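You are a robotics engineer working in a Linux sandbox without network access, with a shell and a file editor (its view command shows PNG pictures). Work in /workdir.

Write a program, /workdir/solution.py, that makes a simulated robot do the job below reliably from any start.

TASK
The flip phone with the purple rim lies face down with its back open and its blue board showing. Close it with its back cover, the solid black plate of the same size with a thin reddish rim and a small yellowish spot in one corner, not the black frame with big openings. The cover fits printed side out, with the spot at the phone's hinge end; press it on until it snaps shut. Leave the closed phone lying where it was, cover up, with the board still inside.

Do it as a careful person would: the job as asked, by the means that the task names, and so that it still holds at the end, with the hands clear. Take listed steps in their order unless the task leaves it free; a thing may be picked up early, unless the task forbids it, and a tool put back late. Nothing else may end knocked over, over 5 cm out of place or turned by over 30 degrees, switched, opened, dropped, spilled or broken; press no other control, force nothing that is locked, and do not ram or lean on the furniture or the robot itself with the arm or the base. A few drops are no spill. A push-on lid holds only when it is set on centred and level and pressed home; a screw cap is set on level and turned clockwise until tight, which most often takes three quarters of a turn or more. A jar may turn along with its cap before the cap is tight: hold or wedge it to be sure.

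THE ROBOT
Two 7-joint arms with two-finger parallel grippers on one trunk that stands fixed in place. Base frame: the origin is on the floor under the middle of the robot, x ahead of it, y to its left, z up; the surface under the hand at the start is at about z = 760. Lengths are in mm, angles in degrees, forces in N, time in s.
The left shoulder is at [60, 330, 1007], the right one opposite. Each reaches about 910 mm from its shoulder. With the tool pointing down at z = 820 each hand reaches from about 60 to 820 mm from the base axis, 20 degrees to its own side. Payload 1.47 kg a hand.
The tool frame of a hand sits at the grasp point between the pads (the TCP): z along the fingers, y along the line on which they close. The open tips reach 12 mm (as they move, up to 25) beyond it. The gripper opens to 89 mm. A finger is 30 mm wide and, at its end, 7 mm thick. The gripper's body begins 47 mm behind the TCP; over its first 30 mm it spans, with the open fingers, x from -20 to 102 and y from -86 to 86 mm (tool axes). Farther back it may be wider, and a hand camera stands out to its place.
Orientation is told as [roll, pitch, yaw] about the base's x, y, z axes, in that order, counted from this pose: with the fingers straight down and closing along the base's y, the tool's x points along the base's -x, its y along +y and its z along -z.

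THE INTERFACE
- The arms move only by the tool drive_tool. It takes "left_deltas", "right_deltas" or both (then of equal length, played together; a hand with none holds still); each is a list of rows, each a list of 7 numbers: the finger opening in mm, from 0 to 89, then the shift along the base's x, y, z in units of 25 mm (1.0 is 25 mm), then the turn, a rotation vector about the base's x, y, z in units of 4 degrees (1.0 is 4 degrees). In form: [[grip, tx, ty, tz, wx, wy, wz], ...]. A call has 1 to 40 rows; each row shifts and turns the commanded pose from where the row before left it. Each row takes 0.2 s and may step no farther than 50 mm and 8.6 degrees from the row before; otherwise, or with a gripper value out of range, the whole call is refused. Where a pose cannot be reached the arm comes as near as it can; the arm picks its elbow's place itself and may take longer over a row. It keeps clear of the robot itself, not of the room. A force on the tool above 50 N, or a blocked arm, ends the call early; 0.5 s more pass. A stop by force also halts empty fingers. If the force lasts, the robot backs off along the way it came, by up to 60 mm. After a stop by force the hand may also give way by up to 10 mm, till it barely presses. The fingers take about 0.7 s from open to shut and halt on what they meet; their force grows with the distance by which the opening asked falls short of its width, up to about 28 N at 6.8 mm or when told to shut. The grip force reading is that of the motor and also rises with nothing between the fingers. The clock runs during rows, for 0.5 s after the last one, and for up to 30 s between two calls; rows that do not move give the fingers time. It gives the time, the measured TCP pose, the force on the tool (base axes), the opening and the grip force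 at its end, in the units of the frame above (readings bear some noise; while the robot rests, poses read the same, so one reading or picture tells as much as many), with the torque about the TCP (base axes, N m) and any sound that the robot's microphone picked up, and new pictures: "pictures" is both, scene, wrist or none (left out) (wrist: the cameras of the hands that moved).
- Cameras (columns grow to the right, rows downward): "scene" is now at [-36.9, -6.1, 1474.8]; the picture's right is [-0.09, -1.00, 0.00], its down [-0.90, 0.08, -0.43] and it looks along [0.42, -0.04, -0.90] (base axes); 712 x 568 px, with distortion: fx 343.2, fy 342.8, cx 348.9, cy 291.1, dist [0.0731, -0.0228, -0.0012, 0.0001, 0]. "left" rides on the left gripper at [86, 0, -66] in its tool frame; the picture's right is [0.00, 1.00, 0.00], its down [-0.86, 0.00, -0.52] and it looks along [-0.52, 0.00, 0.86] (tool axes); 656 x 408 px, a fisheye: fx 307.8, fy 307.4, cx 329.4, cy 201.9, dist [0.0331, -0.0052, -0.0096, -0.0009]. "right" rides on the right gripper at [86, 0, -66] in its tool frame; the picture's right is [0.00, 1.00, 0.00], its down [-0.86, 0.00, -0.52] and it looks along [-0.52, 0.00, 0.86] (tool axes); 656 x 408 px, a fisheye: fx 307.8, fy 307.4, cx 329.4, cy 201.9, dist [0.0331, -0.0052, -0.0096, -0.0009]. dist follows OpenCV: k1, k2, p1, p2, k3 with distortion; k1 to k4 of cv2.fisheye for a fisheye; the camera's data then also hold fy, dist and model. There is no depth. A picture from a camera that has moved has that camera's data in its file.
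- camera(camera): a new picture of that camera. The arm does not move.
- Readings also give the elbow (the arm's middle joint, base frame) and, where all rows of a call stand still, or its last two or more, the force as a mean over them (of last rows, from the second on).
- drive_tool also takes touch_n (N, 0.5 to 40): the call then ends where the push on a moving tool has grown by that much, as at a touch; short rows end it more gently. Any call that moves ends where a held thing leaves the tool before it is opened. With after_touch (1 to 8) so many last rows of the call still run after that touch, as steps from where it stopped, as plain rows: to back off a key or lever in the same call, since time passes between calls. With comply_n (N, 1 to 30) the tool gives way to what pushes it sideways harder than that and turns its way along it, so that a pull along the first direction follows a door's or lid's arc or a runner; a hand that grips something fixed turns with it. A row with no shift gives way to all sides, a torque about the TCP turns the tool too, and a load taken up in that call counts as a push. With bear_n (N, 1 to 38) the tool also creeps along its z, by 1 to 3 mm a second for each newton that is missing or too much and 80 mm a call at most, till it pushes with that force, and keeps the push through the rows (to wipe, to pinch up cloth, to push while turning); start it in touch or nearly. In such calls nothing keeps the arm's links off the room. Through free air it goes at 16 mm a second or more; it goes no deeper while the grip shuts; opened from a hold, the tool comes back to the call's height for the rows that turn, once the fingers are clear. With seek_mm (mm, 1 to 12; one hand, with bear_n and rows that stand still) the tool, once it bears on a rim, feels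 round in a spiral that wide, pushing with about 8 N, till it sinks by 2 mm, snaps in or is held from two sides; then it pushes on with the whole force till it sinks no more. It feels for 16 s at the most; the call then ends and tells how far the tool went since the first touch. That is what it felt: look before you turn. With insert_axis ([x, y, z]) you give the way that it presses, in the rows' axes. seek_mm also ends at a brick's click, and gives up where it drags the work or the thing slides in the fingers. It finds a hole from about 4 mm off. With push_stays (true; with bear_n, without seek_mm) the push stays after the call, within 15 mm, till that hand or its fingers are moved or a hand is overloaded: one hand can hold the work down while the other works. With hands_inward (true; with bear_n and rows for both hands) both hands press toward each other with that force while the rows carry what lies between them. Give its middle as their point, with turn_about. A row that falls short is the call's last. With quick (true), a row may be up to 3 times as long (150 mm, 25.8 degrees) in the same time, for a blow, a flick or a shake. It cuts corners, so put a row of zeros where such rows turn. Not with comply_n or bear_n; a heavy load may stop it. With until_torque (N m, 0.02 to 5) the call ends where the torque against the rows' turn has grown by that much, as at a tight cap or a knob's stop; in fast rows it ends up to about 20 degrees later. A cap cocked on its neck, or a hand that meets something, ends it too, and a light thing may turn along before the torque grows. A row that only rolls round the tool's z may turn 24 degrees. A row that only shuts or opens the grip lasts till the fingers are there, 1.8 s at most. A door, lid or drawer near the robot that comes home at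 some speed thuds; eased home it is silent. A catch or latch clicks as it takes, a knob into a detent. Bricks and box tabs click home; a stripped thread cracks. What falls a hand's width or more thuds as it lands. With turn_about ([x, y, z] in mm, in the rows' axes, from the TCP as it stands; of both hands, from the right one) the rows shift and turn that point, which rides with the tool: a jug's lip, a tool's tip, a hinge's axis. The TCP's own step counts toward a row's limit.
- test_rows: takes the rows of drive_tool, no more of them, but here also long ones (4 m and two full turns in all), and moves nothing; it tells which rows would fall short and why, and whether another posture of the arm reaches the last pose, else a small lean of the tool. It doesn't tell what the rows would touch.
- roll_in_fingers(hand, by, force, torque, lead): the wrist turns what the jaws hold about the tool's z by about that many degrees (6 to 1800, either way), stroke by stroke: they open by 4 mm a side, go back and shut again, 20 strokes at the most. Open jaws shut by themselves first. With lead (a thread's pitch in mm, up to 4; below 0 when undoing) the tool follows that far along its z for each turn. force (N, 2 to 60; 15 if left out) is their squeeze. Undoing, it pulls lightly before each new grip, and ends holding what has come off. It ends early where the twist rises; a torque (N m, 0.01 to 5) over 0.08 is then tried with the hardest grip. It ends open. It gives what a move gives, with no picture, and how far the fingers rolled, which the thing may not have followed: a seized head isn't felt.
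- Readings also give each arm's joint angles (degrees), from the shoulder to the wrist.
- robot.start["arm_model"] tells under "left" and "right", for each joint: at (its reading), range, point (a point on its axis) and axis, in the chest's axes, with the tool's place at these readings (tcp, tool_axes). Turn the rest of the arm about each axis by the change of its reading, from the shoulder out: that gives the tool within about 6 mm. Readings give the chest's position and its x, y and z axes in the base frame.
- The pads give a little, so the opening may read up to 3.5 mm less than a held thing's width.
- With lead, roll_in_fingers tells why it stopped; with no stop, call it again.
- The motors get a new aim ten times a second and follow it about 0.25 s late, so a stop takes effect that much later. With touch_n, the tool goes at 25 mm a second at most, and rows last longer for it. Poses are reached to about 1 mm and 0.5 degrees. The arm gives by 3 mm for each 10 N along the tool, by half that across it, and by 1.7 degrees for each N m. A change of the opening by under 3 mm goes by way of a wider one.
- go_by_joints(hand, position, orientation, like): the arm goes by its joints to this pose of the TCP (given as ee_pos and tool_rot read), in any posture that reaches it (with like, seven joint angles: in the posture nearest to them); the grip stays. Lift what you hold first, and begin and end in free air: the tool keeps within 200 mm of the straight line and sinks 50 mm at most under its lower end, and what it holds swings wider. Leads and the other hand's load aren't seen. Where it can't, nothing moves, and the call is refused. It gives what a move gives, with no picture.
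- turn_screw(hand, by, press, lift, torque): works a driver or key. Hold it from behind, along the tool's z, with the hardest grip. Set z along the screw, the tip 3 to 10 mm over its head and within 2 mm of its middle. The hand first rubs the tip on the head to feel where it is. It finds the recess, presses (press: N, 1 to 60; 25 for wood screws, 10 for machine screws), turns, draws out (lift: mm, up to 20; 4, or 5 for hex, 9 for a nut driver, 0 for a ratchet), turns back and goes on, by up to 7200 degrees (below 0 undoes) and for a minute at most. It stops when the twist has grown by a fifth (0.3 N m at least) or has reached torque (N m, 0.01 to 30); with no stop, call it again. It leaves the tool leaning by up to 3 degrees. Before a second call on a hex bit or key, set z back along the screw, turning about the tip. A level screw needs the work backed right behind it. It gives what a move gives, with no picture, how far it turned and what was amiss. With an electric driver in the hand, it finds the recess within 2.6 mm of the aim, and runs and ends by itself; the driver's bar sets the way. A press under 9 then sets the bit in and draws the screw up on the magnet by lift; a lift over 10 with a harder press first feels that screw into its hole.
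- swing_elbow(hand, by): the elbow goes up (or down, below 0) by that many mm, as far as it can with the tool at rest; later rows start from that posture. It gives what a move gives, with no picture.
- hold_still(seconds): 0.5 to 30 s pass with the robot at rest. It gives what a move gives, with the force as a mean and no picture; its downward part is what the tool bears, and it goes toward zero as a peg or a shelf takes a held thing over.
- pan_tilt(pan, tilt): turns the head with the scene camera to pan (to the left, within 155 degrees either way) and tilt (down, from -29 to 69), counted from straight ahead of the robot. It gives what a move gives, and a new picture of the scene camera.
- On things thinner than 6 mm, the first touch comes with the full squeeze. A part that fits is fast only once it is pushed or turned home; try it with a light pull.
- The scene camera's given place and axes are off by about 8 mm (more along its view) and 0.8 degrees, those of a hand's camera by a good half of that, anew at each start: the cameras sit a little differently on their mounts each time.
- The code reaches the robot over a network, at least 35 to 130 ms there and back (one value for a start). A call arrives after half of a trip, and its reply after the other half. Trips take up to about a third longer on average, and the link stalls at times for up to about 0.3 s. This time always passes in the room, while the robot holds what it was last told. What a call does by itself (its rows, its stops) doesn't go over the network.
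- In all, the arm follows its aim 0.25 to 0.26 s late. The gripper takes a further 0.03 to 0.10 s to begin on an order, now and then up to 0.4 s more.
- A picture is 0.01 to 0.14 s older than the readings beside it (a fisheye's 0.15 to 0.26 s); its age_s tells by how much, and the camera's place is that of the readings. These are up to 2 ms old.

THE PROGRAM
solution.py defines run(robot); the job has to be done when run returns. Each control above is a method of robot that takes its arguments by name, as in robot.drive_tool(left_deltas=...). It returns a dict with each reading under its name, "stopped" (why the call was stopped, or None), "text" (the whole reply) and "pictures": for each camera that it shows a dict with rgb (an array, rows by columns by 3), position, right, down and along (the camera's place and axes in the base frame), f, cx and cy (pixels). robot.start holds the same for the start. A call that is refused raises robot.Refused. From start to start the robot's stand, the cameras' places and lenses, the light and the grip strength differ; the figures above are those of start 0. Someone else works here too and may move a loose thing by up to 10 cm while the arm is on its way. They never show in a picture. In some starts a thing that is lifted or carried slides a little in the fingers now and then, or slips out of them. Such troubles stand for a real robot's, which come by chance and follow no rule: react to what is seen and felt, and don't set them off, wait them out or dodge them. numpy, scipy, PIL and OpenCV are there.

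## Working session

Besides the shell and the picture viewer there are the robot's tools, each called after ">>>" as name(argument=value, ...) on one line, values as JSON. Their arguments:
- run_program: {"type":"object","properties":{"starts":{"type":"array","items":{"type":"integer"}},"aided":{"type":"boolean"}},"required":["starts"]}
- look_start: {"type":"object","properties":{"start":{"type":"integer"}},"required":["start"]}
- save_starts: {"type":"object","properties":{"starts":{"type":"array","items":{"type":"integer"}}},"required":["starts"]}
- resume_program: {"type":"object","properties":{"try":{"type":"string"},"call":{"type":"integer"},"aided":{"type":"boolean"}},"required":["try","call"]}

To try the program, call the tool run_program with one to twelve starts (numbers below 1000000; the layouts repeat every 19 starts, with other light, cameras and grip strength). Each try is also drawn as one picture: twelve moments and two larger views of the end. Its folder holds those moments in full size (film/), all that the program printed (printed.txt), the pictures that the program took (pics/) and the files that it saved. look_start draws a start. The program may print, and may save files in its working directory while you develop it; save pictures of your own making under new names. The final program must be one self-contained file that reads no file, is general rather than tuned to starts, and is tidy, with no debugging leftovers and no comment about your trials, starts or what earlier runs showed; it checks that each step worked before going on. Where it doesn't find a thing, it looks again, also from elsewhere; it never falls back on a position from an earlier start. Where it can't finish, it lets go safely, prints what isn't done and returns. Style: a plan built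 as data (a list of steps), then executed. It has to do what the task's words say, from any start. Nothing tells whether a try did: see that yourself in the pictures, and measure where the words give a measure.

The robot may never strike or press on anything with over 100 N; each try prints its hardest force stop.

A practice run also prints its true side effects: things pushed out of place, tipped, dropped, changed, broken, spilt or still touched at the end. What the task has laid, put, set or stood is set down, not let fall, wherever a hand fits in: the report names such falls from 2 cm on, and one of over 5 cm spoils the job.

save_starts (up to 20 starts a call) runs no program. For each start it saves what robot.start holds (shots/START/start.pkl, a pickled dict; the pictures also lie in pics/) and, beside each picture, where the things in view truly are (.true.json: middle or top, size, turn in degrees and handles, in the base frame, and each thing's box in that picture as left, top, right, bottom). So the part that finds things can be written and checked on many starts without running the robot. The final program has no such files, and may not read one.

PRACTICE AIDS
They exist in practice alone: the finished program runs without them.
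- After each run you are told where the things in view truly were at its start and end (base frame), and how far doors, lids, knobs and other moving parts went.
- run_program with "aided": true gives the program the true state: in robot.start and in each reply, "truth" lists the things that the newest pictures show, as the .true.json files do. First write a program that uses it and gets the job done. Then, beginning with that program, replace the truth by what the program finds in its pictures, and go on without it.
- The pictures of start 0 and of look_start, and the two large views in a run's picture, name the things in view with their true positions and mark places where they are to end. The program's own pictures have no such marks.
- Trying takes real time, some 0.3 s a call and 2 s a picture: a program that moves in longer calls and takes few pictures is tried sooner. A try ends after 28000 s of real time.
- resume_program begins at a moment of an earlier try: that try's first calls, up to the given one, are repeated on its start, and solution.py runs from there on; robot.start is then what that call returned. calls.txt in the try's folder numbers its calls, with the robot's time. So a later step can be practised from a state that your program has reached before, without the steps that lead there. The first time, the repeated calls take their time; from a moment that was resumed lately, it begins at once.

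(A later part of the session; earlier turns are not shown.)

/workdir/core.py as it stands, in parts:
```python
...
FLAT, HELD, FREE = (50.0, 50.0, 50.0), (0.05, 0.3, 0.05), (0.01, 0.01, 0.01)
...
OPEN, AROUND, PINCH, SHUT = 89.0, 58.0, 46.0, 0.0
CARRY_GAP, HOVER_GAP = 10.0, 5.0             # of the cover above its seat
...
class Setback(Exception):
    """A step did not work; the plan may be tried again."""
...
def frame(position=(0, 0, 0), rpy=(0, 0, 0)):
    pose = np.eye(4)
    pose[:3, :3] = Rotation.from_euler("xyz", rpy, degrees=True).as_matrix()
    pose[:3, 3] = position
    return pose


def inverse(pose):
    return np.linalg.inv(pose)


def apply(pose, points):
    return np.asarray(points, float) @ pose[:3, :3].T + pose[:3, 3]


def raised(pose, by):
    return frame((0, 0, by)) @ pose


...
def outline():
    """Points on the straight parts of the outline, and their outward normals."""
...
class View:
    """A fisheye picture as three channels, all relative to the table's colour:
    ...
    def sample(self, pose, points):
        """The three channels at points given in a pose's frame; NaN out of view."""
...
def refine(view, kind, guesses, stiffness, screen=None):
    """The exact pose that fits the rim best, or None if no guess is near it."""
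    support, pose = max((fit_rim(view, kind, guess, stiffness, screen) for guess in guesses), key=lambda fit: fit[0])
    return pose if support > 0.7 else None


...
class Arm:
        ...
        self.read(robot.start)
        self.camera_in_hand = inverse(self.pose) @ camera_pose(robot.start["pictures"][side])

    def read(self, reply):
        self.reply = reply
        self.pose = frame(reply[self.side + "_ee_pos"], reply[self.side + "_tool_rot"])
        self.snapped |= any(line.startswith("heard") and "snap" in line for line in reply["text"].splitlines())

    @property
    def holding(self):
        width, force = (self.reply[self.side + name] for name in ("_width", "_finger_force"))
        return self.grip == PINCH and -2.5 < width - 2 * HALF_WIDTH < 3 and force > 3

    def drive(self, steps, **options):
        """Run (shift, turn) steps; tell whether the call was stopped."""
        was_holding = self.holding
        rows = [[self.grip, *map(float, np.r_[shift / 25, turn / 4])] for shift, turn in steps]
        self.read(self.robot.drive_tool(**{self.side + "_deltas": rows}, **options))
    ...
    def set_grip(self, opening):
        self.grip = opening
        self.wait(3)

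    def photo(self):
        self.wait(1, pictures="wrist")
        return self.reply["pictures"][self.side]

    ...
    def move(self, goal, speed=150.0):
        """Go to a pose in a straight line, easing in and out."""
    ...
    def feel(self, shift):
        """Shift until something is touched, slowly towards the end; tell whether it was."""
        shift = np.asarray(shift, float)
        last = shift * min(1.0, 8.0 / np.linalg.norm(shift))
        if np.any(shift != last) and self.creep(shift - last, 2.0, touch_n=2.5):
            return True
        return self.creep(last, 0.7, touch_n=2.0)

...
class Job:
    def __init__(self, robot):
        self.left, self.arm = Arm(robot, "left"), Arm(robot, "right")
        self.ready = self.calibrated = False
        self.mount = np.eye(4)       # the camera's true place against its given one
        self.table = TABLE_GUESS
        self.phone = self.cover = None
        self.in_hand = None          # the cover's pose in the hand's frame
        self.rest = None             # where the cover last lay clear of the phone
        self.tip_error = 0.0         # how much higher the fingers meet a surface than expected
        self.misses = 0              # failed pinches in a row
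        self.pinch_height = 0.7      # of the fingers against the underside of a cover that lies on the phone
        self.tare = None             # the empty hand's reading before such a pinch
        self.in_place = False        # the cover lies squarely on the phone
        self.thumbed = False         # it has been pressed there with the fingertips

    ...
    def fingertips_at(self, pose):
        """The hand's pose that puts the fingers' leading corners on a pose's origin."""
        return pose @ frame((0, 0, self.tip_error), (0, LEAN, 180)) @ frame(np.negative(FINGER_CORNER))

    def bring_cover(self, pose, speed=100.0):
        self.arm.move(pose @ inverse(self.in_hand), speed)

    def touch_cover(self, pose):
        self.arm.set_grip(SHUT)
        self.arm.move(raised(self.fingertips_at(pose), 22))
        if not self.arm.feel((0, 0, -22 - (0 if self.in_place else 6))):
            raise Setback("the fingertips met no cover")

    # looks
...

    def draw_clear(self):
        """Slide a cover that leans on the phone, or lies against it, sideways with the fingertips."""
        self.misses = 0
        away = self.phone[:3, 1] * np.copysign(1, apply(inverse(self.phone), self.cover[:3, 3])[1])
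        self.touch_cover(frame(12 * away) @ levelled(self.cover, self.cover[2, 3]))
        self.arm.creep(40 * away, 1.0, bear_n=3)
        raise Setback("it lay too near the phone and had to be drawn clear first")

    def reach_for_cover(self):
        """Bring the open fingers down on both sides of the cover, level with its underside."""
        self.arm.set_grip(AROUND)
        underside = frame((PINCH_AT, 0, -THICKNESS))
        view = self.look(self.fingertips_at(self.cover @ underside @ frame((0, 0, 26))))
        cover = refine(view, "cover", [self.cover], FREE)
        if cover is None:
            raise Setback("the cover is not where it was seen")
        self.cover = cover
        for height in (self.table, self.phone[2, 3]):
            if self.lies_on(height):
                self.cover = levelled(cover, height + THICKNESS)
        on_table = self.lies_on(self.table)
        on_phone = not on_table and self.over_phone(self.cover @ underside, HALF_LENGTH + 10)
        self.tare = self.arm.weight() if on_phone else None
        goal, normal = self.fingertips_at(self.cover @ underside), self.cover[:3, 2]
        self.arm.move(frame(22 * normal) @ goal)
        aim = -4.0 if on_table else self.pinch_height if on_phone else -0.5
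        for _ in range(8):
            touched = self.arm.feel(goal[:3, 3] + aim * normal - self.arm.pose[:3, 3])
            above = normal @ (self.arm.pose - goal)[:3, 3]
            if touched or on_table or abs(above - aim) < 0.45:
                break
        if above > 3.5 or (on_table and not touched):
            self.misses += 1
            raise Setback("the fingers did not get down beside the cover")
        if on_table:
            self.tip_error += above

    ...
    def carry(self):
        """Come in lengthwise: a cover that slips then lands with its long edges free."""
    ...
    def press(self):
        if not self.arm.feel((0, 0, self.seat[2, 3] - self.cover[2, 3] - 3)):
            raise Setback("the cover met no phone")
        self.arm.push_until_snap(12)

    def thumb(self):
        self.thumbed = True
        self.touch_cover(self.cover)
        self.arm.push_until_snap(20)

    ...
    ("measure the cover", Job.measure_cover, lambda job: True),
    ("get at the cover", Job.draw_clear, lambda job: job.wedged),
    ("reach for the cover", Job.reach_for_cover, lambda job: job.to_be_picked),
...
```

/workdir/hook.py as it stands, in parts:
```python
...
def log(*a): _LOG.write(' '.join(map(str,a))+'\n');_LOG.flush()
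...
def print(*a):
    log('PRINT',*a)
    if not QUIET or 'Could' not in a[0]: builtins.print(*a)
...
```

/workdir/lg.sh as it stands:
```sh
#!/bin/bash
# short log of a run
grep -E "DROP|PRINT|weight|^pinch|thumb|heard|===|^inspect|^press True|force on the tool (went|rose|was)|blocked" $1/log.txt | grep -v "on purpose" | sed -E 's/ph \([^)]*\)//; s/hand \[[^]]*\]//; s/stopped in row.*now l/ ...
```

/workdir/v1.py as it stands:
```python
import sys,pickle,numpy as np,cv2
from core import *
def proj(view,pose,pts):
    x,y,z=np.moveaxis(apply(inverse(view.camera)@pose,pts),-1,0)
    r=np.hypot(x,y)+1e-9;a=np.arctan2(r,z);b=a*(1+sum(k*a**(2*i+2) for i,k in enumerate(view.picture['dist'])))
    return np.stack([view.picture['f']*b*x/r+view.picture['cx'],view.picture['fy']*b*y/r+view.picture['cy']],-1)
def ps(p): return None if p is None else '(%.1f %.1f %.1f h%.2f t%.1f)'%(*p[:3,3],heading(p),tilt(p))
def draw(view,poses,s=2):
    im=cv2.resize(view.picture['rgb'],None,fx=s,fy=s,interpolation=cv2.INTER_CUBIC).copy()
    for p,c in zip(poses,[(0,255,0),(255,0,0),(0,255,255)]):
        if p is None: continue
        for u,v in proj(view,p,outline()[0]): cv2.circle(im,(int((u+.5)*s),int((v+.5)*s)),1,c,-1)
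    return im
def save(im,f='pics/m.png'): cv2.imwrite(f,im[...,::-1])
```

>>> run_program(starts=[4,2], aided=true)

```text
start 4: the program ran to its end; ended at 491 s after 300 calls; force stops 0; side effects: none; picture: runs/017_start4/film.png
truly, at the start (base frame, mm): flip phone middle [380.0, 50.0, 773.0], turned 90.0 degrees; alcohol spray trigger middle [540.0, 320.0, 940.0], turned to -0.0 degrees (shut 0.0, open 20.0); phone main board middle [380.0, 50.0, 774.0], turned 90.0 degrees; flip phone lid middle [380.0, 50.0, 763.0], turned to -0.0 degrees (shut 0.0, open 160.0); parts tray middle [535.0, 150.0, 768.0], turned 90.0 degrees; phone back cover middle [380.0, -130.0, 761.0], turned 90.0 degrees; dead battery tin middle [535.0, 268.0, 777.0], turned 90.0 degrees; alcohol spray middle [540.0, 350.0, 872.0], turned 90.0 degrees; plastic jar middle [678.0, -38.0, 801.0], turned 86.0 degrees; glue tube middle [725.0, 73.0, 782.0], turned 58.0 degrees; inverter carton middle [630.0, -379.0, 796.0], turned 105.0 degrees; folded bubble wrap middle [706.0, 164.0, 768.0], turned 73.0 degrees; radio board middle [708.0, 49.0, 761.0], turned 98.0 degrees; screen guard pack middle [671.0, -322.0, 763.0], turned 100.0 degrees; navy round cell middle [707.0, -227.0, 769.0], turned 92.0 degrees; bright round cell middle [759.0, 114.0, 785.0], turned 70.0 degrees
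truly, at the end (base frame, mm): flip phone middle [380.0, 49.0, 773.0], turned 90.0 degrees; phone back cover middle [380.0, 49.0, 780.0], turned 90.0 degrees; phone main board middle [379.0, 49.0, 774.0], turned 90.0 degrees; flip phone lid middle [380.0, 49.0, 763.0], turned to -0.0 degrees (shut 0.0, open 160.0); parts tray middle [535.0, 150.0, 768.0], turned 90.0 degrees; alcohol spray trigger middle [540.0, 320.0, 940.0], turned to -0.0 degrees (shut 0.0, open 20.0); dead battery tin middle [535.0, 268.0, 777.0], turned 90.0 degrees; alcohol spray middle [540.0, 350.0, 872.0], turned 90.0 degrees; plastic jar middle [678.0, -38.0, 801.0], turned 86.0 degrees; radio board middle [708.0, 49.0, 761.0], turned 98.0 degrees; glue tube middle [725.0, 73.0, 782.0], turned 58.0 degrees; folded bubble wrap middle [706.0, 164.0, 768.0], turned 73.0 degrees; loudspeaker middle [701.0, -104.0, 773.0], turned 90.0 degrees; bright round cell middle [759.0, 114.0, 785.0], turned 70.0 degrees; card reader case lid middle [758.0, 125.0, 775.0], turned 117.0 degrees; card reader middle [758.0, 125.0, 765.0], turned 117.0 degrees
truly, parts that move: alcohol spray trigger turns from 0 (shut) to 20 (open) degrees: -0 at the start, -0 to -0 on the way, -0 at the end; flip phone lid turns from 0 (shut) to 160 (open) degrees: -0 at the start, -0 to -0 on the way, -0 at the end; battery spring pins slides from 0 (shut) to 3 (open) mm: -0 at the start, -0 to -0 on the way, -0 at the end; display spring pins slides from 0 (shut) to 1 (open) mm: -0 at the start, -0 to -0 on the way, -0 at the end
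The phone is shut.

start 2: the program ran to its end; ended at 865 s after 425 calls; force stops 0; side effects: none; picture: runs/017_start2/film.png
truly, at the start (base frame, mm): flip phone middle [380.0, 100.0, 773.0], turned 90.0 degrees; alcohol spray trigger middle [540.0, 370.0, 940.0], turned to -0.0 degrees (shut 0.0, open 20.0); parts tray middle [535.0, 200.0, 768.0], turned 90.0 degrees; dead battery tin middle [535.0, 318.0, 777.0], turned 90.0 degrees; phone main board middle [380.0, 100.0, 774.0], turned 90.0 degrees; battery spring pins middle [370.0, 92.0, 775.0], slid to -0.0 (shut 0.0, open 3.0); alcohol spray middle [540.0, 400.0, 872.0], turned 90.0 degrees; flip phone lid middle [380.0, 100.0, 763.0], turned to -0.0 degrees (shut 0.0, open 160.0); folded bubble wrap middle [706.0, 214.0, 768.0], turned 73.0 degrees; plastic jar middle [678.0, 12.0, 801.0], turned 86.0 degrees; glue tube middle [725.0, 123.0, 782.0], turned 58.0 degrees; display spring pins middle [338.0, 100.0, 771.0], slid to -0.0 (shut 0.0, open 1.0); radio board middle [708.0, 99.0, 761.0], turned 98.0 degrees; bright round cell middle [759.0, 164.0, 785.0], turned 70.0 degrees; phone back cover middle [380.0, -80.0, 761.0], turned 90.0 degrees; card reader case lid middle [758.0, 175.0, 775.0], turned 117.0 degrees
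truly, at the end (base frame, mm): flip phone middle [381.0, 101.0, 773.0], turned 89.0 degrees; phone back cover middle [334.0, 58.0, 772.0], turned 88.0 degrees; battery spring pins middle [370.0, 93.0, 775.0], slid to -0.0 (shut 0.0, open 3.0); display spring pins middle [339.0, 102.0, 771.0], slid to -0.0 (shut 0.0, open 1.0); phone main board middle [380.0, 101.0, 774.0], turned 89.0 degrees; flip phone lid middle [381.0, 101.0, 763.0], turned to -0.0 degrees (shut 0.0, open 160.0); alcohol spray trigger middle [540.0, 370.0, 940.0], turned to -0.0 degrees (shut 0.0, open 20.0); parts tray middle [535.0, 200.0, 768.0], turned 90.0 degrees; alcohol spray middle [540.0, 400.0, 872.0], turned 90.0 degrees; plastic jar middle [678.0, 12.0, 801.0], turned 86.0 degrees; dead battery tin middle [535.0, 318.0, 777.0], turned 90.0 degrees; loudspeaker middle [701.0, -54.0, 773.0], turned 90.0 degrees; radio board middle [708.0, 99.0, 761.0], turned 98.0 degrees; glue tube middle [725.0, 123.0, 782.0], turned 58.0 degrees; folded bubble wrap middle [706.0, 214.0, 768.0], turned 73.0 degrees
truly, parts that move: alcohol spray trigger turns from 0 (shut) to 20 (open) degrees: -0 at the start, -0 to -0 on the way, -0 at the end; battery spring pins slides from 0 (shut) to 3 (open) mm: -0 at the start, -0 to -0 on the way, -0 at the end; flip phone lid turns from 0 (shut) to 160 (open) degrees: -0 at the start, -0 to -0 on the way, -0 at the end; display spring pins slides from 0 (shut) to 1 (open) mm: -0 at the start, -0 to -0 on the way, -0 at the end
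Not done: the cover is not confirmed shut on the phone.
```

```bash
cd /workdir; ./lg.sh runs/017_start4 160 | grep -v weight; echo; ./lg.sh runs/017_start2 160 | grep -v weight | head -24; grep -A6 -m2 -B6 "^draw_clear" runs/017_start2/log.txt | grep -vE "det |put_down|let_go"| sed -E 's/\.0\b//g; s/ +/ /g; s/tip [0-9.]+//; s/ph \([^)]*\)//' | cut -c1-260
```

```text
pinch True cov (380.2 -130.3 760.6 h0.28 t0) w 52 13.2 tip 0.8 J [ 29 1 -1 155 -80 12 106] | cover [380, -130, 761] 90 0 phone [380, 50, 773] 90 0
=== DROP -100 -180 0
pinch True cov (281 -129.6 760.6 h-0.02 t0) w 51.7 13.4 tip 0.9 J [ 40 -13 1 169 -74 17 112] | cover [281, -130, 761] 90 0 phone [379, 50, 773] 90 0
=== DROP 100 -180 0
pinch True cov (478.6 -130 760.6 h0.43 t0) w 51.9 12.7 tip 0.7 J [ 26 12 -4 141 -70 9 89] | cover [478, -130, 761] 90 0 phone [379, 50, 773] 90 0
=== DROP 0 -280 0
pinch True cov (379.4 -230.7 760.6 h0.72 t0) w 52 13.4 tip 0.9 J [ 21 -4 -14 160 -106 4 111] | cover [379, -230, 761] 90 0 phone [379, 50, 773] 90 0
=== DROP 0 -80 0
pinch True cov (377.9 -29.7 760.6 h-0.26 t0) w 51.9 12.5 tip 0.9 J [ 37 10 7 143 -65 20 105] | cover [378, -29, 761] 89 0 phone [379, 50, 773] 90 0
=== DROP -70 -250 25
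pinch True cov (309.4 -201.8 760.6 h24.55 t0) w 51.9 13 tip 0.9 J [ 74 -35 -74 174 -108 23 76] | cover [309, -201, 761] 114 0 phone [379, 50, 773] 90 0
=== DROP 70 -110 -25
pinch True cov (449.2 -59.4 760.6 h-24.47 t0) w 52.1 13.3 tip 1 J [ 85 21 -44 136 -24 21 91] | cover [449, -59, 761] 65 0 phone [379, 50, 773] 90 0
=== DROP -70 -110 0
pinch True cov (310.5 -60.5 760.6 h-0.18 t0) w 51.8 13 tip 1 J [110 -1 -61 155 -68 21 113] | cover [310, -58, 761] 89 0 phone [379, 50, 773] 90 0
=== DROP 70 -250 -40
pinch True cov (450.2 -199 760.6 h-39.86 t0) w 52.1 12.7 tip 0.9 J [ 94 17 -68 149 -26 17 92] | cover [450, -199, 761] 50 0 phone [379, 50, 773] 90 0
 ! (380.2 49.5 806.2 h179.90 t24.7) ['heard: snap'] [-0.8, -0.6, 0.8]
press True cov (379.6 49.8 784.3 h0.24 t0.2) w 52.1 12.9 tip 0.9 J [113 27 -57 135 2 17 60] | cover [380, 50, 780] 90 0 phone [380, 50, 773] 90 0
inspect True cov (379.7 49.1 780.2 h0.12 t0.5) w 88.8 0 tip 0.9 inpl True J [124 22 -67 136 -2 22 63] | cover [380, 49, 780] 90 0 phone [380, 49, 773] 90 0
PRINT The phone is shut.

pinch True cov (379.7 -80.2 760.2 h0.55 t0) w 52.2 13.8 tip 1.3 J [ 20 5 16 150 -74 16 106] | cover [380, -81, 761] 90 0 phone [380, 100, 773] 90 0
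=== DROP -95 -42 0
pinch True cov (286.6 50.2 760.2 h-6.47 t0) w 51.9 17 tip 1.2 J [ 33 15 33 136 -59 38 121] | cover [287, 52, 761] 83 0 phone [380, 100, 773] 90 0
=== DROP -115 -30 0
pinch True cov (261.7 68.1 760.2 h0.65 t0) w 51.9 16 tip 1.3 J [ 38 15 31 137 -60 36 118] | cover [262, 70, 761] 90 0 phone [380, 100, 773] 90 0
=== DROP -110 0 0
pinch True cov (269.8 98.8 760.2 h1.15 t0) w 51.7 14.1 tip 1.3 J [ 38 20 33 130 -60 39 118] | cover [270, 99, 761] 91 0 phone [380, 100, 773] 90 0
=== DROP -50 -40 0
PRINT Could not pinch the cover: the fingers missed the cover.
pinch False cov (331.5 56.3 772 h-1.43 t25.2) w 46.1 0.1 tip 1.3 J [ 20 13 29 139 -121 11 172] | cover [332, 57, 772] 88 25 phone [380, 100, 773] 90 0
PRINT Could not pinch the cover: the fingers missed the cover.
pinch False cov (331.5 56.1 771.7 h-1.39 t25.1) w 45.9 0 tip 1.3 J [ 31 12 18 138 -123 9 175] | cover [332, 57, 772] 88 25 phone [380, 100, 773] 90 0
PRINT Could not get at the cover: it lay too near the phone and had to be drawn clear first.
PRINT Could not pinch the cover: the fingers missed the cover.
pinch False cov (331.6 55.9 772 h-1.45 t25.1) w 46 0 tip 1.3 J [ 32 12 17 138 -124 9 176] | cover [332, 57, 772] 88 25 phone [380, 100, 773] 90 0
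PRINT Could not pinch the cover: the fingers missed the cover.
pinch False cov (331.5 55.8 771.7 h-1.43 t25.5) w 46.1 0.1 tip 1.3 J [ 29 12 20 139 -124 10 176] | cover [332, 57, 772] 88 25 phone [380, 100, 773] 90 0
PRINT Could not get at the cover: it lay too near the phone and had to be drawn clear first.
PRINT Could not pinch the cover: the fingers missed the cover.
pinch False cov (332.1 56.4 771.6 h-1.58 t25.2) w 46 0 tip 1.3 J [ 32 12 17 138 -123 10 176] | cover [332, 57, 772] 88 25 phone [380, 100, 773] 90 0
PRINT Could not reach for the cover: the fingers did not get down beside the cover.
PRINT Could not get at the cover: it lay too near the phone and had to be drawn clear first.
PRINT Could not pinch the cover: the fingers missed the cover.
pinch False cov (332.2 56.4 771.6 h-1.64 t25) w 45.8 0 tip 1.3 J [ 36 12 13 138 -123 9 176] | cover [333, 57, 772] 88 25 phone [380, 101, 773] 90 0
search True t 264.4 cov (330.8 58.3 769.7 h0.00 t0)  hand [328.9 -0.3 983.4] w 88.8 0  inpl False J [ 48 -18 11 138 -24 49 73] | cover [332, 57, 772] 88 25 phone [380, 100, 773] 90 0
measure_cover True t 268.1 cov (331.5 56.6 771.4 h-1.18 t25)  hand [321.6 58.1 822.8] w 88.8 0  inpl False J [ 46 9 16 136 -49 33 103] | cover [332, 57, 772] 88 25 phone [380, 100, 773] 90 0
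 ! (335.2 43.6 796.8 h179.20 t24.9) stopped in row 9 (right hand): the force on the tool changed by as much as was asked; the commanded pose now l [] [0.6, 0.1, 0.1]
PRINT Could not get at the cover: it lay too near the phone and had to be drawn clear first.
draw_clear False t 285.7 cov (331.5 56.6 771.4 h-1.18 t25)  hand [339.4 4.3 788.5] w 0.2 17.9  inpl False J [ 43 9 10 143 -61 25 109] | cover [332, 57, 772] 88 25 phone [380, 100, 773] 90 0
search True t 292 cov (330.1 57.5 769.7 h0.00 t0)  hand [329.4 -2.5 984.1] w 88.8 0  inpl False J [ 46 -19 12 138 -23 49 72] | cover [332, 57, 772] 88 25 phone [380, 100, 773] 90 0
--
search True t 357 cov (331.3 56.7 769.7 h0.00 t0)  hand [326.9 0.7 983.3] w 89 0  inpl False J [ 47 -18 12 138 -23 49 73] | cover [332, 57, 772] 88 25 phone [380, 100, 773] 90 0
measure_cover True t 360.6 cov (331.5 56.1 771.4 h-1.24 t24.9)  hand [323.5 55.1 822.6] w 89 0.1  inpl False J [ 44 9 17 136 -50 32 103] | cover [332, 57, 772] 88 25 phone [380, 100, 773] 90 0
 ! (336.3 44.6 797 h179.10 t24.9) stopped in row 11 (right hand): the force on the tool changed by as much as was asked; the commanded pose now [] [0.3, 0.1, 1.4]
PRINT Could not get at the cover: it lay too near the phone and had to be drawn clear first.
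draw_clear False t 378 cov (331.5 56.1 771.4 h-1.24 t24.9)  hand [341.6 4.9 788.4] w 0.1 22.9  inpl False J [ 41 10 12 142 -61 25 109] | cover [332, 57, 772] 88 25 phone [380, 100, 773] 90 0
search True t 384.3 cov (332.2 57.2 769.7 h0.00 t0)  hand [329.6 -0.7 982.8] w 88.6 0  inpl False J [ 45 -19 14 138 -23 48 72] | cover [332, 57, 772] 88 25 phone [380, 100, 773] 90 0
```

```bash
cd /workdir; python3 - <<'E'
s=open('core.py').read()
def rep(a,b):
    global s
    assert s.count(a)==1,(s.count(a),a)
    s=s.replace(a,b)
def cut(a,b):
    global s
    i=s.index(a);j=s.index(b,i);s=s[:i]+s[j:]
cut("    def draw_clear","    def reach_for_cover")
cut("    def touch_cover","    # looks")
cut("    @property\n    def wedged","    @property\n    def to_be_picked")
s=''.join(l for l in s.splitlines(True) if 'self.misses' not in l and 'Job.draw_clear' not in l)
rep('''        self.touch_cover(self.cover)
''','''        self.arm.set_grip(SHUT)
        self.arm.move(raised(self.fingertips_at(self.cover), 22))
        if not self.arm.feel((0, 0, -22)):
            raise Setback("the fingertips met no cover")
''')
open('core.py','w').write(s)
E
cat > drops.py <<'E'
# release the cover at awkward places instead of pressing it on
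QUIET=True
SETS={435:[(-56,1,0),(6,0,0),(-85,2,1),(-104,0,0),(-67,-2,-2),(0,0,0)],
      442:['phone',(-54,0,0),'slide',(-30,0,0),'offset'],
      439:['cover',(-1,0.5,0)]}
_S=[]
def prelude(robot):
    _S.extend(SETS[round(robot.start['right_ee_pos'][0])]);globals()['ROUNDS']=3*len(_S)+3
def _drop(job):
    if _S and _S[0]=='offset':
        _S.pop(0);log('=== OFFSET');job.bring_cover(raised(job.seat,HOVER_GAP)@frame((4,0,0)),20)
    if not _S: return Job.press(job)
    x,y,h=_S.pop(0);log('=== DROP',x,y,h)
    if abs(x)>2: job.bring_cover(raised(job.seat,CARRY_GAP),40)
    job.bring_cover(raised(job.seat,CARRY_GAP if abs(x)>2 else 4)@frame((x,y,0),(0,0,h)))
    job.arm.set_grip(AROUND);job.arm.photo();raise Setback('dropped on purpose')
_drop.__name__='press'
def _carry(job):
    if _S and _S[0]=='phone': _S.pop(0);log('=== PHONE');job.phone=frame((30,-45,0))@job.phone@frame(rpy=(0,0,10))
    if _S and _S[0]=='slide': _S.pop(0);log('=== SLIDE');job.in_hand=job.in_hand@frame((9,0,1),(0,4,0))
    Job.carry(job)
_carry.__name__='carry'
def _reach(job):
    if _S and _S[0]=='cover': _S.pop(0);log('=== COVER');job.cover=frame((30,-45,0))@job.cover
    Job.reach_for_cover(job)
_reach.__name__='reach_for_cover'
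PLAN=[(n,{Job.press:_drop,Job.carry:_carry,Job.reach_for_cover:_reach}.get(a,a),c) for n,a,c in PLAN]
E
cat core.py hook.py drops.py > solution.py; python3 -c "import solution"
```

```text
(no output)
```

>>> run_program(starts=[2,0,7], aided=true)

```text
start 2: the program ran to its end; ended at 541 s after 339 calls; force stops 0; side effects: none; picture: runs/018_start2/film.png
truly, at the start (base frame, mm): flip phone middle [380.0, 100.0, 773.0], turned 90.0 degrees; alcohol spray trigger middle [540.0, 370.0, 940.0], turned to -0.0 degrees (shut 0.0, open 20.0); parts tray middle [535.0, 200.0, 768.0], turned 90.0 degrees; dead battery tin middle [535.0, 318.0, 777.0], turned 90.0 degrees; phone main board middle [380.0, 100.0, 774.0], turned 90.0 degrees; battery spring pins middle [370.0, 92.0, 775.0], slid to -0.0 (shut 0.0, open 3.0); alcohol spray middle [540.0, 400.0, 872.0], turned 90.0 degrees; flip phone lid middle [380.0, 100.0, 763.0], turned to -0.0 degrees (shut 0.0, open 160.0); folded bubble wrap middle [706.0, 214.0, 768.0], turned 73.0 degrees; plastic jar middle [678.0, 12.0, 801.0], turned 86.0 degrees; glue tube middle [725.0, 123.0, 782.0], turned 58.0 degrees; display spring pins middle [338.0, 100.0, 771.0], slid to -0.0 (shut 0.0, open 1.0); radio board middle [708.0, 99.0, 761.0], turned 98.0 degrees; bright round cell middle [759.0, 164.0, 785.0], turned 70.0 degrees; phone back cover middle [380.0, -80.0, 761.0], turned 90.0 degrees; card reader case lid middle [758.0, 175.0, 775.0], turned 117.0 degrees
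truly, at the end (base frame, mm): flip phone middle [378.0, 100.0, 773.0], turned 90.0 degrees; phone back cover middle [378.0, 100.0, 780.0], turned 90.0 degrees; battery spring pins middle [369.0, 92.0, 775.0], slid to -0.0 (shut 0.0, open 3.0); phone main board middle [378.0, 100.0, 774.0], turned 90.0 degrees; display spring pins middle [336.0, 100.0, 771.0], slid to -0.0 (shut 0.0, open 1.0); flip phone lid middle [378.0, 100.0, 763.0], turned to -0.0 degrees (shut 0.0, open 160.0); parts tray middle [535.0, 200.0, 768.0], turned 90.0 degrees; alcohol spray trigger middle [540.0, 370.0, 940.0], turned to -0.0 degrees (shut 0.0, open 20.0); dead battery tin middle [535.0, 318.0, 777.0], turned 90.0 degrees; alcohol spray middle [540.0, 400.0, 872.0], turned 90.0 degrees; plastic jar middle [678.0, 12.0, 801.0], turned 86.0 degrees; radio board middle [708.0, 99.0, 761.0], turned 98.0 degrees; glue tube middle [725.0, 123.0, 782.0], turned 58.0 degrees; folded bubble wrap middle [706.0, 214.0, 768.0], turned 73.0 degrees; loudspeaker middle [701.0, -54.0, 773.0], turned 90.0 degrees; bright round cell middle [759.0, 164.0, 785.0], turned 70.0 degrees
truly, parts that move: alcohol spray trigger turns from 0 (shut) to 20 (open) degrees: -0 at the start, -0 to -0 on the way, -0 at the end; battery spring pins slides from 0 (shut) to 3 (open) mm: -0 at the start, -0 to -0 on the way, -0 at the end; flip phone lid turns from 0 (shut) to 160 (open) degrees: -0 at the start, -0 to -0 on the way, -0 at the end; display spring pins slides from 0 (shut) to 1 (open) mm: -0 at the start, -0.3 to -0 on the way, -0 at the end
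Not done: the cover is not confirmed shut on the phone.

start 0: the program ran to its end; ended at 290 s after 173 calls; force stops 0; side effects: none; picture: runs/018_start0/film.png
truly, at the start (base frame, mm): flip phone middle [430.0, 100.0, 773.0], turned 90.0 degrees; alcohol spray trigger middle [590.0, 369.0, 940.0], turned to -0.0 degrees (shut 0.0, open 20.0); phone back cover middle [430.0, -80.0, 761.0], turned 90.0 degrees; parts tray middle [585.0, 200.0, 768.0], turned 90.0 degrees; alcohol spray middle [590.0, 400.0, 872.0], turned 90.0 degrees; phone main board middle [430.0, 100.0, 774.0], turned 90.0 degrees; dead battery tin middle [585.0, 318.0, 777.0], turned 90.0 degrees; flip phone lid middle [430.0, 100.0, 763.0], turned to -0.0 degrees (shut 0.0, open 160.0); folded bubble wrap middle [756.0, 214.0, 768.0], turned 73.0 degrees; inverter carton middle [680.0, -329.0, 796.0], turned 105.0 degrees; plastic jar middle [728.0, 12.0, 801.0], turned 86.0 degrees; glue tube middle [776.0, 123.0, 782.0], turned 58.0 degrees; radio board middle [758.0, 99.0, 761.0], turned 98.0 degrees; screen guard pack middle [721.0, -272.0, 763.0], turned 100.0 degrees; navy round cell middle [757.0, -177.0, 769.0], turned 92.0 degrees; loudspeaker middle [751.0, -54.0, 773.0], turned 90.0 degrees
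truly, at the end (base frame, mm): flip phone middle [429.0, 100.0, 773.0], turned 90.0 degrees; phone back cover middle [429.0, 100.0, 780.0], turned 91.0 degrees; phone main board middle [430.0, 100.0, 774.0], turned 90.0 degrees; flip phone lid middle [429.0, 100.0, 763.0], turned to -0.0 degrees (shut 0.0, open 160.0); parts tray middle [585.0, 200.0, 768.0], turned 90.0 degrees; alcohol spray trigger middle [590.0, 369.0, 940.0], turned to -0.0 degrees (shut 0.0, open 20.0); dead battery tin middle [585.0, 318.0, 777.0], turned 90.0 degrees; plastic jar middle [728.0, 12.0, 801.0], turned 86.0 degrees; alcohol spray middle [590.0, 400.0, 872.0], turned 90.0 degrees; radio board middle [758.0, 99.0, 761.0], turned 98.0 degrees; glue tube middle [776.0, 123.0, 782.0], turned 58.0 degrees; folded bubble wrap middle [756.0, 214.0, 768.0], turned 73.0 degrees; loudspeaker middle [751.0, -54.0, 773.0], turned 90.0 degrees; bright round cell middle [809.0, 164.0, 785.0], turned 70.0 degrees; card reader case lid middle [808.0, 175.0, 775.0], turned 117.0 degrees; card reader middle [808.0, 175.0, 765.0], turned 117.0 degrees
truly, parts that move: alcohol spray trigger turns from 0 (shut) to 20 (open) degrees: -0 at the start, -0 to -0 on the way, -0 at the end; flip phone lid turns from 0 (shut) to 160 (open) degrees: -0 at the start, -0 to -0 on the way, -0 at the end; battery spring pins slides from 0 (shut) to 3 (open) mm: -0 at the start, -0 to -0 on the way, -0 at the end; display spring pins slides from 0 (shut) to 1 (open) mm: -0 at the start, -0 to -0 on the way, -0 at the end
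The phone is shut.

start 7: the program ran to its end; ended at 164 s after 98 calls; force stops 0; side effects: none; picture: runs/018_start7/film.png
truly, at the start (base frame, mm): flip phone middle [380.0, 50.0, 773.0], turned 90.0 degrees; alcohol spray trigger middle [540.0, 320.0, 940.0], turned to -0.0 degrees (shut 0.0, open 20.0); parts tray middle [535.0, 150.0, 768.0], turned 90.0 degrees; phone main board middle [380.0, 50.0, 774.0], turned 90.0 degrees; battery spring pins middle [370.0, 42.0, 775.0], slid to -0.0 (shut 0.0, open 3.0); flip phone lid middle [380.0, 50.0, 763.0], turned to -0.0 degrees (shut 0.0, open 160.0); display spring pins middle [338.0, 50.0, 771.0], slid to -0.0 (shut 0.0, open 1.0); dead battery tin middle [535.0, 268.0, 777.0], turned 90.0 degrees; alcohol spray middle [540.0, 350.0, 872.0], turned 90.0 degrees; phone back cover middle [380.0, -130.0, 761.0], turned 90.0 degrees; inverter carton middle [630.0, -379.0, 796.0], turned 105.0 degrees; screen guard pack middle [671.0, -322.0, 763.0], turned 100.0 degrees; folded bubble wrap middle [706.0, 164.0, 768.0], turned 73.0 degrees; navy round cell middle [707.0, -227.0, 769.0], turned 92.0 degrees; plastic jar middle [678.0, -38.0, 801.0], turned 86.0 degrees; glue tube middle [725.0, 73.0, 782.0], turned 58.0 degrees
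truly, at the end (base frame, mm): flip phone middle [378.0, 50.0, 773.0], turned 90.0 degrees; phone back cover middle [378.0, 50.0, 780.0], turned 90.0 degrees; phone main board middle [378.0, 50.0, 774.0], turned 90.0 degrees; flip phone lid middle [378.0, 50.0, 763.0], turned to -0.0 degrees (shut 0.0, open 160.0); parts tray middle [535.0, 150.0, 768.0], turned 90.0 degrees; alcohol spray trigger middle [540.0, 320.0, 940.0], turned to -0.0 degrees (shut 0.0, open 20.0); dead battery tin middle [535.0, 268.0, 777.0], turned 90.0 degrees; alcohol spray middle [540.0, 350.0, 872.0], turned 90.0 degrees; plastic jar middle [678.0, -38.0, 801.0], turned 86.0 degrees; radio board middle [708.0, 49.0, 761.0], turned 98.0 degrees; glue tube middle [725.0, 73.0, 782.0], turned 58.0 degrees; folded bubble wrap middle [706.0, 164.0, 768.0], turned 73.0 degrees; loudspeaker middle [701.0, -104.0, 773.0], turned 90.0 degrees; bright round cell middle [759.0, 114.0, 785.0], turned 70.0 degrees; card reader case lid middle [758.0, 125.0, 775.0], turned 117.0 degrees; card reader middle [758.0, 125.0, 765.0], turned 117.0 degrees
truly, parts that move: alcohol spray trigger turns from 0 (shut) to 20 (open) degrees: -0 at the start, -0 to -0 on the way, -0 at the end; battery spring pins slides from 0 (shut) to 3 (open) mm: -0 at the start, -0 to -0 on the way, -0 at the end; flip phone lid turns from 0 (shut) to 160 (open) degrees: -0 at the start, -0 to -0 on the way, -0 at the end; display spring pins slides from 0 (shut) to 1 (open) mm: -0 at the start, -0 to -0 on the way, -0 at the end
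The phone is shut.
```

```bash
cd /workdir; for k in 2 0 7; do ./lg.sh runs/018_start$k 160 | grep -v weight | sed -E 's/tip [0-9.]+ J \[[^]]*\]//' | uniq -c | head -32; echo; done; tail -n 12 runs/018_start2/log.txt | cut -c1-200
```

```text
      1 pinch True cov (379.5 -80.1 760.6 h0.61 t0) w 52.2 16.4  | cover [380, -79, 761] 90 0 phone [380, 100, 773] 90 0
      1 === DROP -56 1 0
      1 pinch True cov (316.2 101.8 777.1 h0.63 t18.1) w 52.1 16.8  | cover [317, 103, 777] 90 17 phone [380, 101, 773] 90 0
      1 === DROP 6 0 0
      1 pinch True cov (384.5 101 779.6 h0.70 t0) w 51.5 13.8  | cover [385, 102, 780] 90 0 phone [381, 99, 773] 89 0
      1 === DROP -85 2 1
      1 pinch True cov (298 100 773.8 h0.82 t14.1) w 52.1 16.2  | cover [299, 100, 773] 90 13 phone [379, 100, 773] 90 0
      1 === DROP -104 0 0
      1 pinch True cov (269.1 97.2 760.6 h0.81 t0) w 52.1 13.5  | cover [272, 97, 761] 90 0 phone [379, 100, 773] 90 0
      1 === DROP -67 -2 -2
      1 pinch True cov (314.6 97.1 776.8 h-1.28 t17.4) w 52.1 15.9  | cover [315, 97, 777] 88 17 phone [379, 100, 773] 90 0
      1 === DROP 0 0 0
      1 pinch True cov (379.2 99.8 779.6 h1.20 t0) w 52.2 16.6  | cover [380, 100, 782] 91 0 phone [379, 100, 773] 90 0
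      1  ! (379.5 100.7 803.9 h-179.20 t25.1) ['heard: snap'] [-0.6, -1.2, 5.5]
      1 press True cov (378.3 99.9 784.8 h0.51 t0.4) w 52.2 16.7  | cover [378, 101, 780] 90 0 phone [378, 101, 773] 90 0
      1 PRINT Could not check that the phone is shut: the cover does not sit squarely on the phone.
      1 inspect False cov (377.7 100.3 780.3 h0.56 t0.7) w 88.8 0.1  | cover [378, 100, 780] 90 0 phone [378, 100, 773] 90 0
      1 PRINT Could not check that the phone is shut: the cover does not sit squarely on the phone.
      1 inspect False cov (377.6 100.5 780.6 h0.59 t0.9) w 88.8 0.1  | cover [378, 100, 780] 90 0 phone [378, 100, 773] 90 0
      1 PRINT Could not check that the phone is shut: the cover does not sit squarely on the phone.
      1 inspect False cov (377.7 100.6 780.2 h0.60 t0.8) w 88.8 0.1  | cover [378, 100, 780] 90 0 phone [378, 100, 773] 90 0
      1 PRINT Could not check that the phone is shut: the cover does not sit squarely on the phone.
      1 inspect False cov (377.7 100.5 780.6 h0.64 t0.8) w 88.8 0  | cover [378, 100, 780] 90 0 phone [378, 100, 773] 90 0
      1 PRINT Could not check that the phone is shut: the cover does not sit squarely on the phone.
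      1 inspect False cov (377.5 100.4 780.4 h0.59 t0.7) w 88.8 0.1  | cover [378, 100, 780] 90 0 phone [378, 100, 773] 90 0
      1 PRINT Could not check that the phone is shut: the cover does not sit squarely on the phone.
      1 inspect False cov (377.6 100.4 780.3 h0.60 t0.8) w 88.8 0  | cover [378, 100, 780] 90 0 phone [378, 100, 773] 90 0
      1 PRINT Could not check that the phone is shut: the cover does not sit squarely on the phone.
      1 inspect False cov (377.5 100.5 780.3 h0.61 t1) w 88.8 0  | cover [378, 100, 780] 90 0 phone [378, 100, 773] 90 0
      1 PRINT Could not check that the phone is shut: the cover does not sit squarely on the phone.
      1 inspect False cov (377.6 100.5 780.5 h0.62 t0.9) w 88.8 0  | cover [378, 100, 780] 90 0 phone [378, 100, 773] 90 0
      1 PRINT Could not check that the phone is shut: the cover does not sit squarely on the phone.

      1 pinch True cov (430 -80.7 760.8 h0.29 t0) w 52 16.3  | cover [430, -81, 761] 90 0 phone [430, 100, 773] 90 0
      1 === PHONE
      1 PRINT Could not carry the cover to the phone: the phone is not where it was seen.
      1 pinch True cov (429.8 -80.6 760.8 h0.47 t0) w 52 16.6  | cover [430, -79, 761] 90 0 phone [430, 100, 773] 90 0
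      1 === DROP -54 0 0
      1 pinch True cov (366.8 98.8 777 h0.26 t18.4) w 51.9 18.8  | cover [367, 99, 777] 90 17 phone [430, 100, 773] 90 0
      1 === SLIDE
      1 === DROP -30 0 0
      1 pinch True cov (400.3 98.8 779.8 h0.43 t0) w 52 19.5  | cover [400, 98, 780] 90 0 phone [430, 99, 773] 90 0
      1 === OFFSET
      1 press True cov (429.7 99.1 785.2 h0.87 t0.4) w 52 19.7  | cover [435, 100, 780] 90 0 phone [431, 100, 773] 91 0
      1 PRINT Could not let go: the hand did not get to its goal.
      1 pinch True cov (434.3 99.2 779.8 h0.75 t0) w 52.1 19.2  | cover [435, 99, 780] 90 0 phone [431, 99, 773] 90 0
      1  ! (430.7 99.8 805.2 h-179.10 t24.2) ['heard: snap'] [-0.2, -0.6, 2.4]
      1 press True cov (429.8 99 784.9 h1.07 t0.6) w 52.1 19.2  | cover [430, 100, 780] 91 0 phone [430, 100, 773] 90 0
      1 inspect True cov (429.1 99 780.3 h1.04 t0.9) w 88.8 0 tip 0.7 inpl True J [ 26 23 31 117 -54 40 94] | cover [429, 100, 780] 91 0 phone [429, 100, 773] 90 0
      1 PRINT The phone is shut.

      1 === COVER
      1 PRINT Could not reach for the cover: the cover is not where it was seen.
      1 pinch True cov (380.1 -130.3 760.9 h0.39 t0) w 52 21  | cover [380, -130, 761] 90 0 phone [380, 50, 773] 90 0
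      1 PRINT Could not carry the cover to the phone: the cover slipped out of the fingers.
      1 PRINT Could not measure the cover: the hand did not get to its goal.
      1 pinch True cov (266.5 -25.5 760.9 h7.71 t0) w 51.9 21.9  | cover [266, -25, 761] 98 0 phone [380, 50, 773] 90 0
      1 === DROP -1 0.5 0
      1  ! (382.9 52.3 809.6 h-179.50 t25.2) ['heard: snap'] [0.5, 0.1, 2.2]
      1 thumb True cov (378.9 50 781.5 h0.32 t0.3) w 0.1 22.1 tip 0.4 inpl True J [ 36 16 18 130 -56 30 101] | cover [380, 51, 780] 90 0 phone [380, 51, 773] 90 0
      1 inspect True cov (377.9 49 780.4 h0.38 t0.6) w 88.8 0.1 tip 0.4 inpl True J [ 36 10 20 133 -50 32 96] | cover [378, 50, 780] 90 0 phone [378, 50, 773] 90 0
      1 PRINT The phone is shut.

      det cover ['0.68', '0.99', '0.99']
      det phone ['0.00']
search True t 529.8 cov (376.7 97.9 780.1 h0.00 t0.0) ph (378.4 100.1 778.1 h0.61 t0.0) hand [328.4  -0.  983.8] w 88.8 0.1 tip 0.8 inpl False J [-58  31 128 135 -54  68  95] | cover [378.0, 100.0, 78
      det cover ['0.62', '0.62', '0.99']
measure_cover True t 533.6 cov (377.5 100.1 780.3 h0.64 t0.8) ph (378.4 100.1 778.1 h0.61 t0.0) hand [368.   96.7 835.6] w 88.8 0.1 tip 0.8 inpl False J [-67 -26 126 127  -4  26  67] | cover [378.0, 1
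      det cover ['0.64', '0.64', '0.99']
PRINT Could not check that the phone is shut: the cover does not sit squarely on the phone.
inspect False t 536.0 cov (377.7 100.6 780.5 h0.58 t0.7) ph (378.4 100.1 778.1 h0.61 t0.0) hand [368.2  99.9 833.9] w 88.8 0.0 tip 0.8 inpl False J [-67 -26 126 127  -4  25  67] | cover [378.0, 100.0,
put_down True t 536.0 cov (377.7 100.6 780.5 h0.58 t0.7) ph (378.4 100.1 778.1 h0.61 t0.0) hand [368.2  99.9 833.9] w 88.8 0.0 tip 0.8 inpl False J [-67 -26 126 127  -4  25  67] | cover [378.0, 100.0,
let_go True t 539.1 cov (377.7 100.6 780.5 h0.58 t0.7) ph (378.4 100.1 778.1 h0.61 t0.0) hand [368.  100.2 869. ] w 88.8 0.1 tip 0.8 inpl False J [-62 -22 121 126  -7  30  67] | cover [378.0, 100.0, 7
withdraw True t 540.7 cov (377.7 100.6 780.5 h0.58 t0.7) ph (378.4 100.1 778.1 h0.61 t0.0) hand [369.1 101.4 938.2] w 88.8 0.1 tip 0.8 inpl False J [-55 -13 113 121 -15  41  70] | cover [378.0, 100.0,
PRINT Not done: the cover is not confirmed shut on the phone.
```

```bash
cd /workdir; grep -B3 -A8 "slipped out" runs/018_start7/log.txt | sed -E 's/\.0\b//g; s/ +/ /g; s/tip [0-9.]+//; s/ph \([^)]*\)//' | cut -c1-300; cat > t15.py <<'E'
from v1 import *
import glob,os
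np.set_printoptions(precision=2,suppress=True,linewidth=200)
ims=[]
for r in sorted(glob.glob('runs/01[2-9]_*')):
    D=pickle.load(open(r+'/data.pkl','rb'))
    I=[d for d in D if d['tag']=='inspect']
    if not I: continue
    d=I[0];v=View(d['pic'],d['mount']);t=d['truth']['phone back cover']
    c=refine(v,'cover',[frame((*t['centre'][:2],780.5),(0,0,t['yaw']-90))],FREE)
    points,normals=outline()
    near,far=(v.sample(c,points[:,None]+g[:,None]*normals[:,None])[0] for g in (np.arange(1.5,11),np.arange(14,20)))
    e=near.max(1)-np.nanmedian(far)
    print(r[5:],np.sum(e>0.06),[ '%.3f'%np.sort(e[normals@k>.5])[-3] for k in np.array([(1,0,0),(-1,0,0),(0,1,0),(0,-1,0)])],apply(inverse(c),v.camera[:3,3]))
    if r.endswith('018_start2'): save(draw(v,[c],3)[300:1200,600:1400])
E
OMP_NUM_THREADS=1 python3 t15.py
```

```text
pinch True t 65.8 cov (380.1 -130.3 760.9 h0.39 t0)  hand [ 382.5 -129.6 786.7] w 52 21  inpl False J [ 18 1 10 155 -81 12 106] | cover [380, -130, 761] 90 0 phone [380, 50, 773] 90 0
lift True t 69.7 cov (379.9 -130.6 789.7 h0.41 t0.2)  hand [ 382.1 -129.8 815.4] w 52 21.1  inpl False J [ 19 -6 10 158 -62 12 88] | cover [380, -130, 789] 90 0 phone [380, 50, 773] 90 0
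 ! (266.4 1.7 814.7 h-179.50 t25) stopped in row 4 (right hand): the held thing left the tool; the commanded pose is now the measured one [] [0.2, 1.2, 0.3]
PRINT Could not carry the cover to the phone: the cover slipped out of the fingers.
carry False t 73.7 cov (379.9 -130.6 789.7 h0.41 t0.2)  hand [266.4 1.7 814.7] w 46.2 0  inpl False J [ 35 -2 30 151 -49 29 107] | cover [266, -25, 761] 97 0 phone [380, 50, 773] 90 0
put_down True t 73.7 cov (379.9 -130.6 789.7 h0.41 t0.2)  hand [266.4 1.7 814.7] w 46.2 0  inpl False J [ 35 -2 30 151 -49 29 107] | cover [266, -25, 761] 97 0 phone [380, 50, 773] 90 0
let_go True t 78.3 cov (379.9 -130.6 789.7 h0.41 t0.2)  hand [266. 0.5 849.6] w 88.7 0.1  inpl False J [ 37 -10 29 151 -36 31 96] | cover [266, -25, 761] 97 0 phone [380, 50, 773] 90 0
 det cover ['0.98', '0.96', '0.76']
 det phone ['0.90']
search True t 81.2 cov (266.8 -24.6 760.9 h6.00 t0)  hand [326.5 0.7 984.2] w 88.7 0  inpl False J [ 39 -19 20 138 -20 48 70] | cover [266, -25, 761] 97 0 phone [380, 50, 773] 90 0
 det phone ['0.91']
measure_phone True t 85.1 cov (266.8 -24.6 760.9 h6.00 t0)  hand [375.1 51.4 832.4] w 88.7 0.1  inpl False J [ 34 12 21 132 -50 32 97] | cover [266, -25, 761] 97 0 phone [380, 50, 773] 90 0
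012_start0 0 ['0.009', '0.024', '0.023', '0.015'] [ 45.46  -1.11 158.2 ]
012_start13 0 ['0.014', '0.036', '0.032', '0.021'] [ 44.38  -1.67 150.55]
012_start5 0 ['0.010', '0.030', '0.030', '0.019'] [ 41.29  -0.91 151.96]
012_start6 1 ['0.018', '0.039', '0.045', '0.022'] [ 49.35   3.44 163.54]
013_start10 0 ['0.014', '0.043', '0.033', '0.029'] [ 41.09  -5.83 154.8 ]
013_start12 0 ['0.012', '0.023', '0.024', '0.028'] [ 44.73   1.62 163.42]
013_start14 0 ['0.015', '0.026', '0.026', '0.032'] [ 41.67  -5.39 151.89]
013_start15 2 ['0.010', '0.041', '0.030', '0.038'] [ 42.45   1.25 155.35]
013_start16 0 ['0.010', '0.028', '0.027', '0.022'] [ 45.56   2.7  171.4 ]
013_start17 0 ['0.009', '0.025', '0.029', '0.027'] [ 42.94  -0.56 153.73]
013_start18 0 ['0.012', '0.028', '0.030', '0.030'] [ 47.72   0.95 155.85]
013_start19 0 ['0.020', '0.028', '0.038', '0.028'] [ 43.2    5.61 159.25]
013_start20 0 ['0.010', '0.016', '0.022', '0.034'] [ 43.24  -7.77 153.1 ]
013_start21 0 ['0.012', '0.032', '0.032', '0.031'] [ 41.14  -5.   153.48]
013_start22 0 ['0.007', '0.020', '0.029', '0.020'] [ 39.01  -6.95 148.32]
013_start23 0 ['0.009', '0.018', '0.030', '0.027'] [ 42.77  -4.04 154.55]
015_start1 0 ['0.014', '0.020', '0.025', '0.028'] [ 40.72   4.12 145.41]
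016_start1 0 ['0.015', '0.017', '0.025', '0.028'] [ 41.73   4.06 145.32]
017_start4 0 ['0.010', '0.035', '0.033', '0.026'] [ 41.2   -2.94 148.77]
018_start0 0 ['0.012', '0.026', '0.024', '0.016'] [ 45.02   0.5  158.48]
018_start2 17 ['0.023', '0.022', '0.109', '0.023'] [ 44.2    2.99 150.69]
018_start7 0 ['0.009', '0.021', '0.026', '0.030'] [ 38.51   0.7  140.2 ]
```

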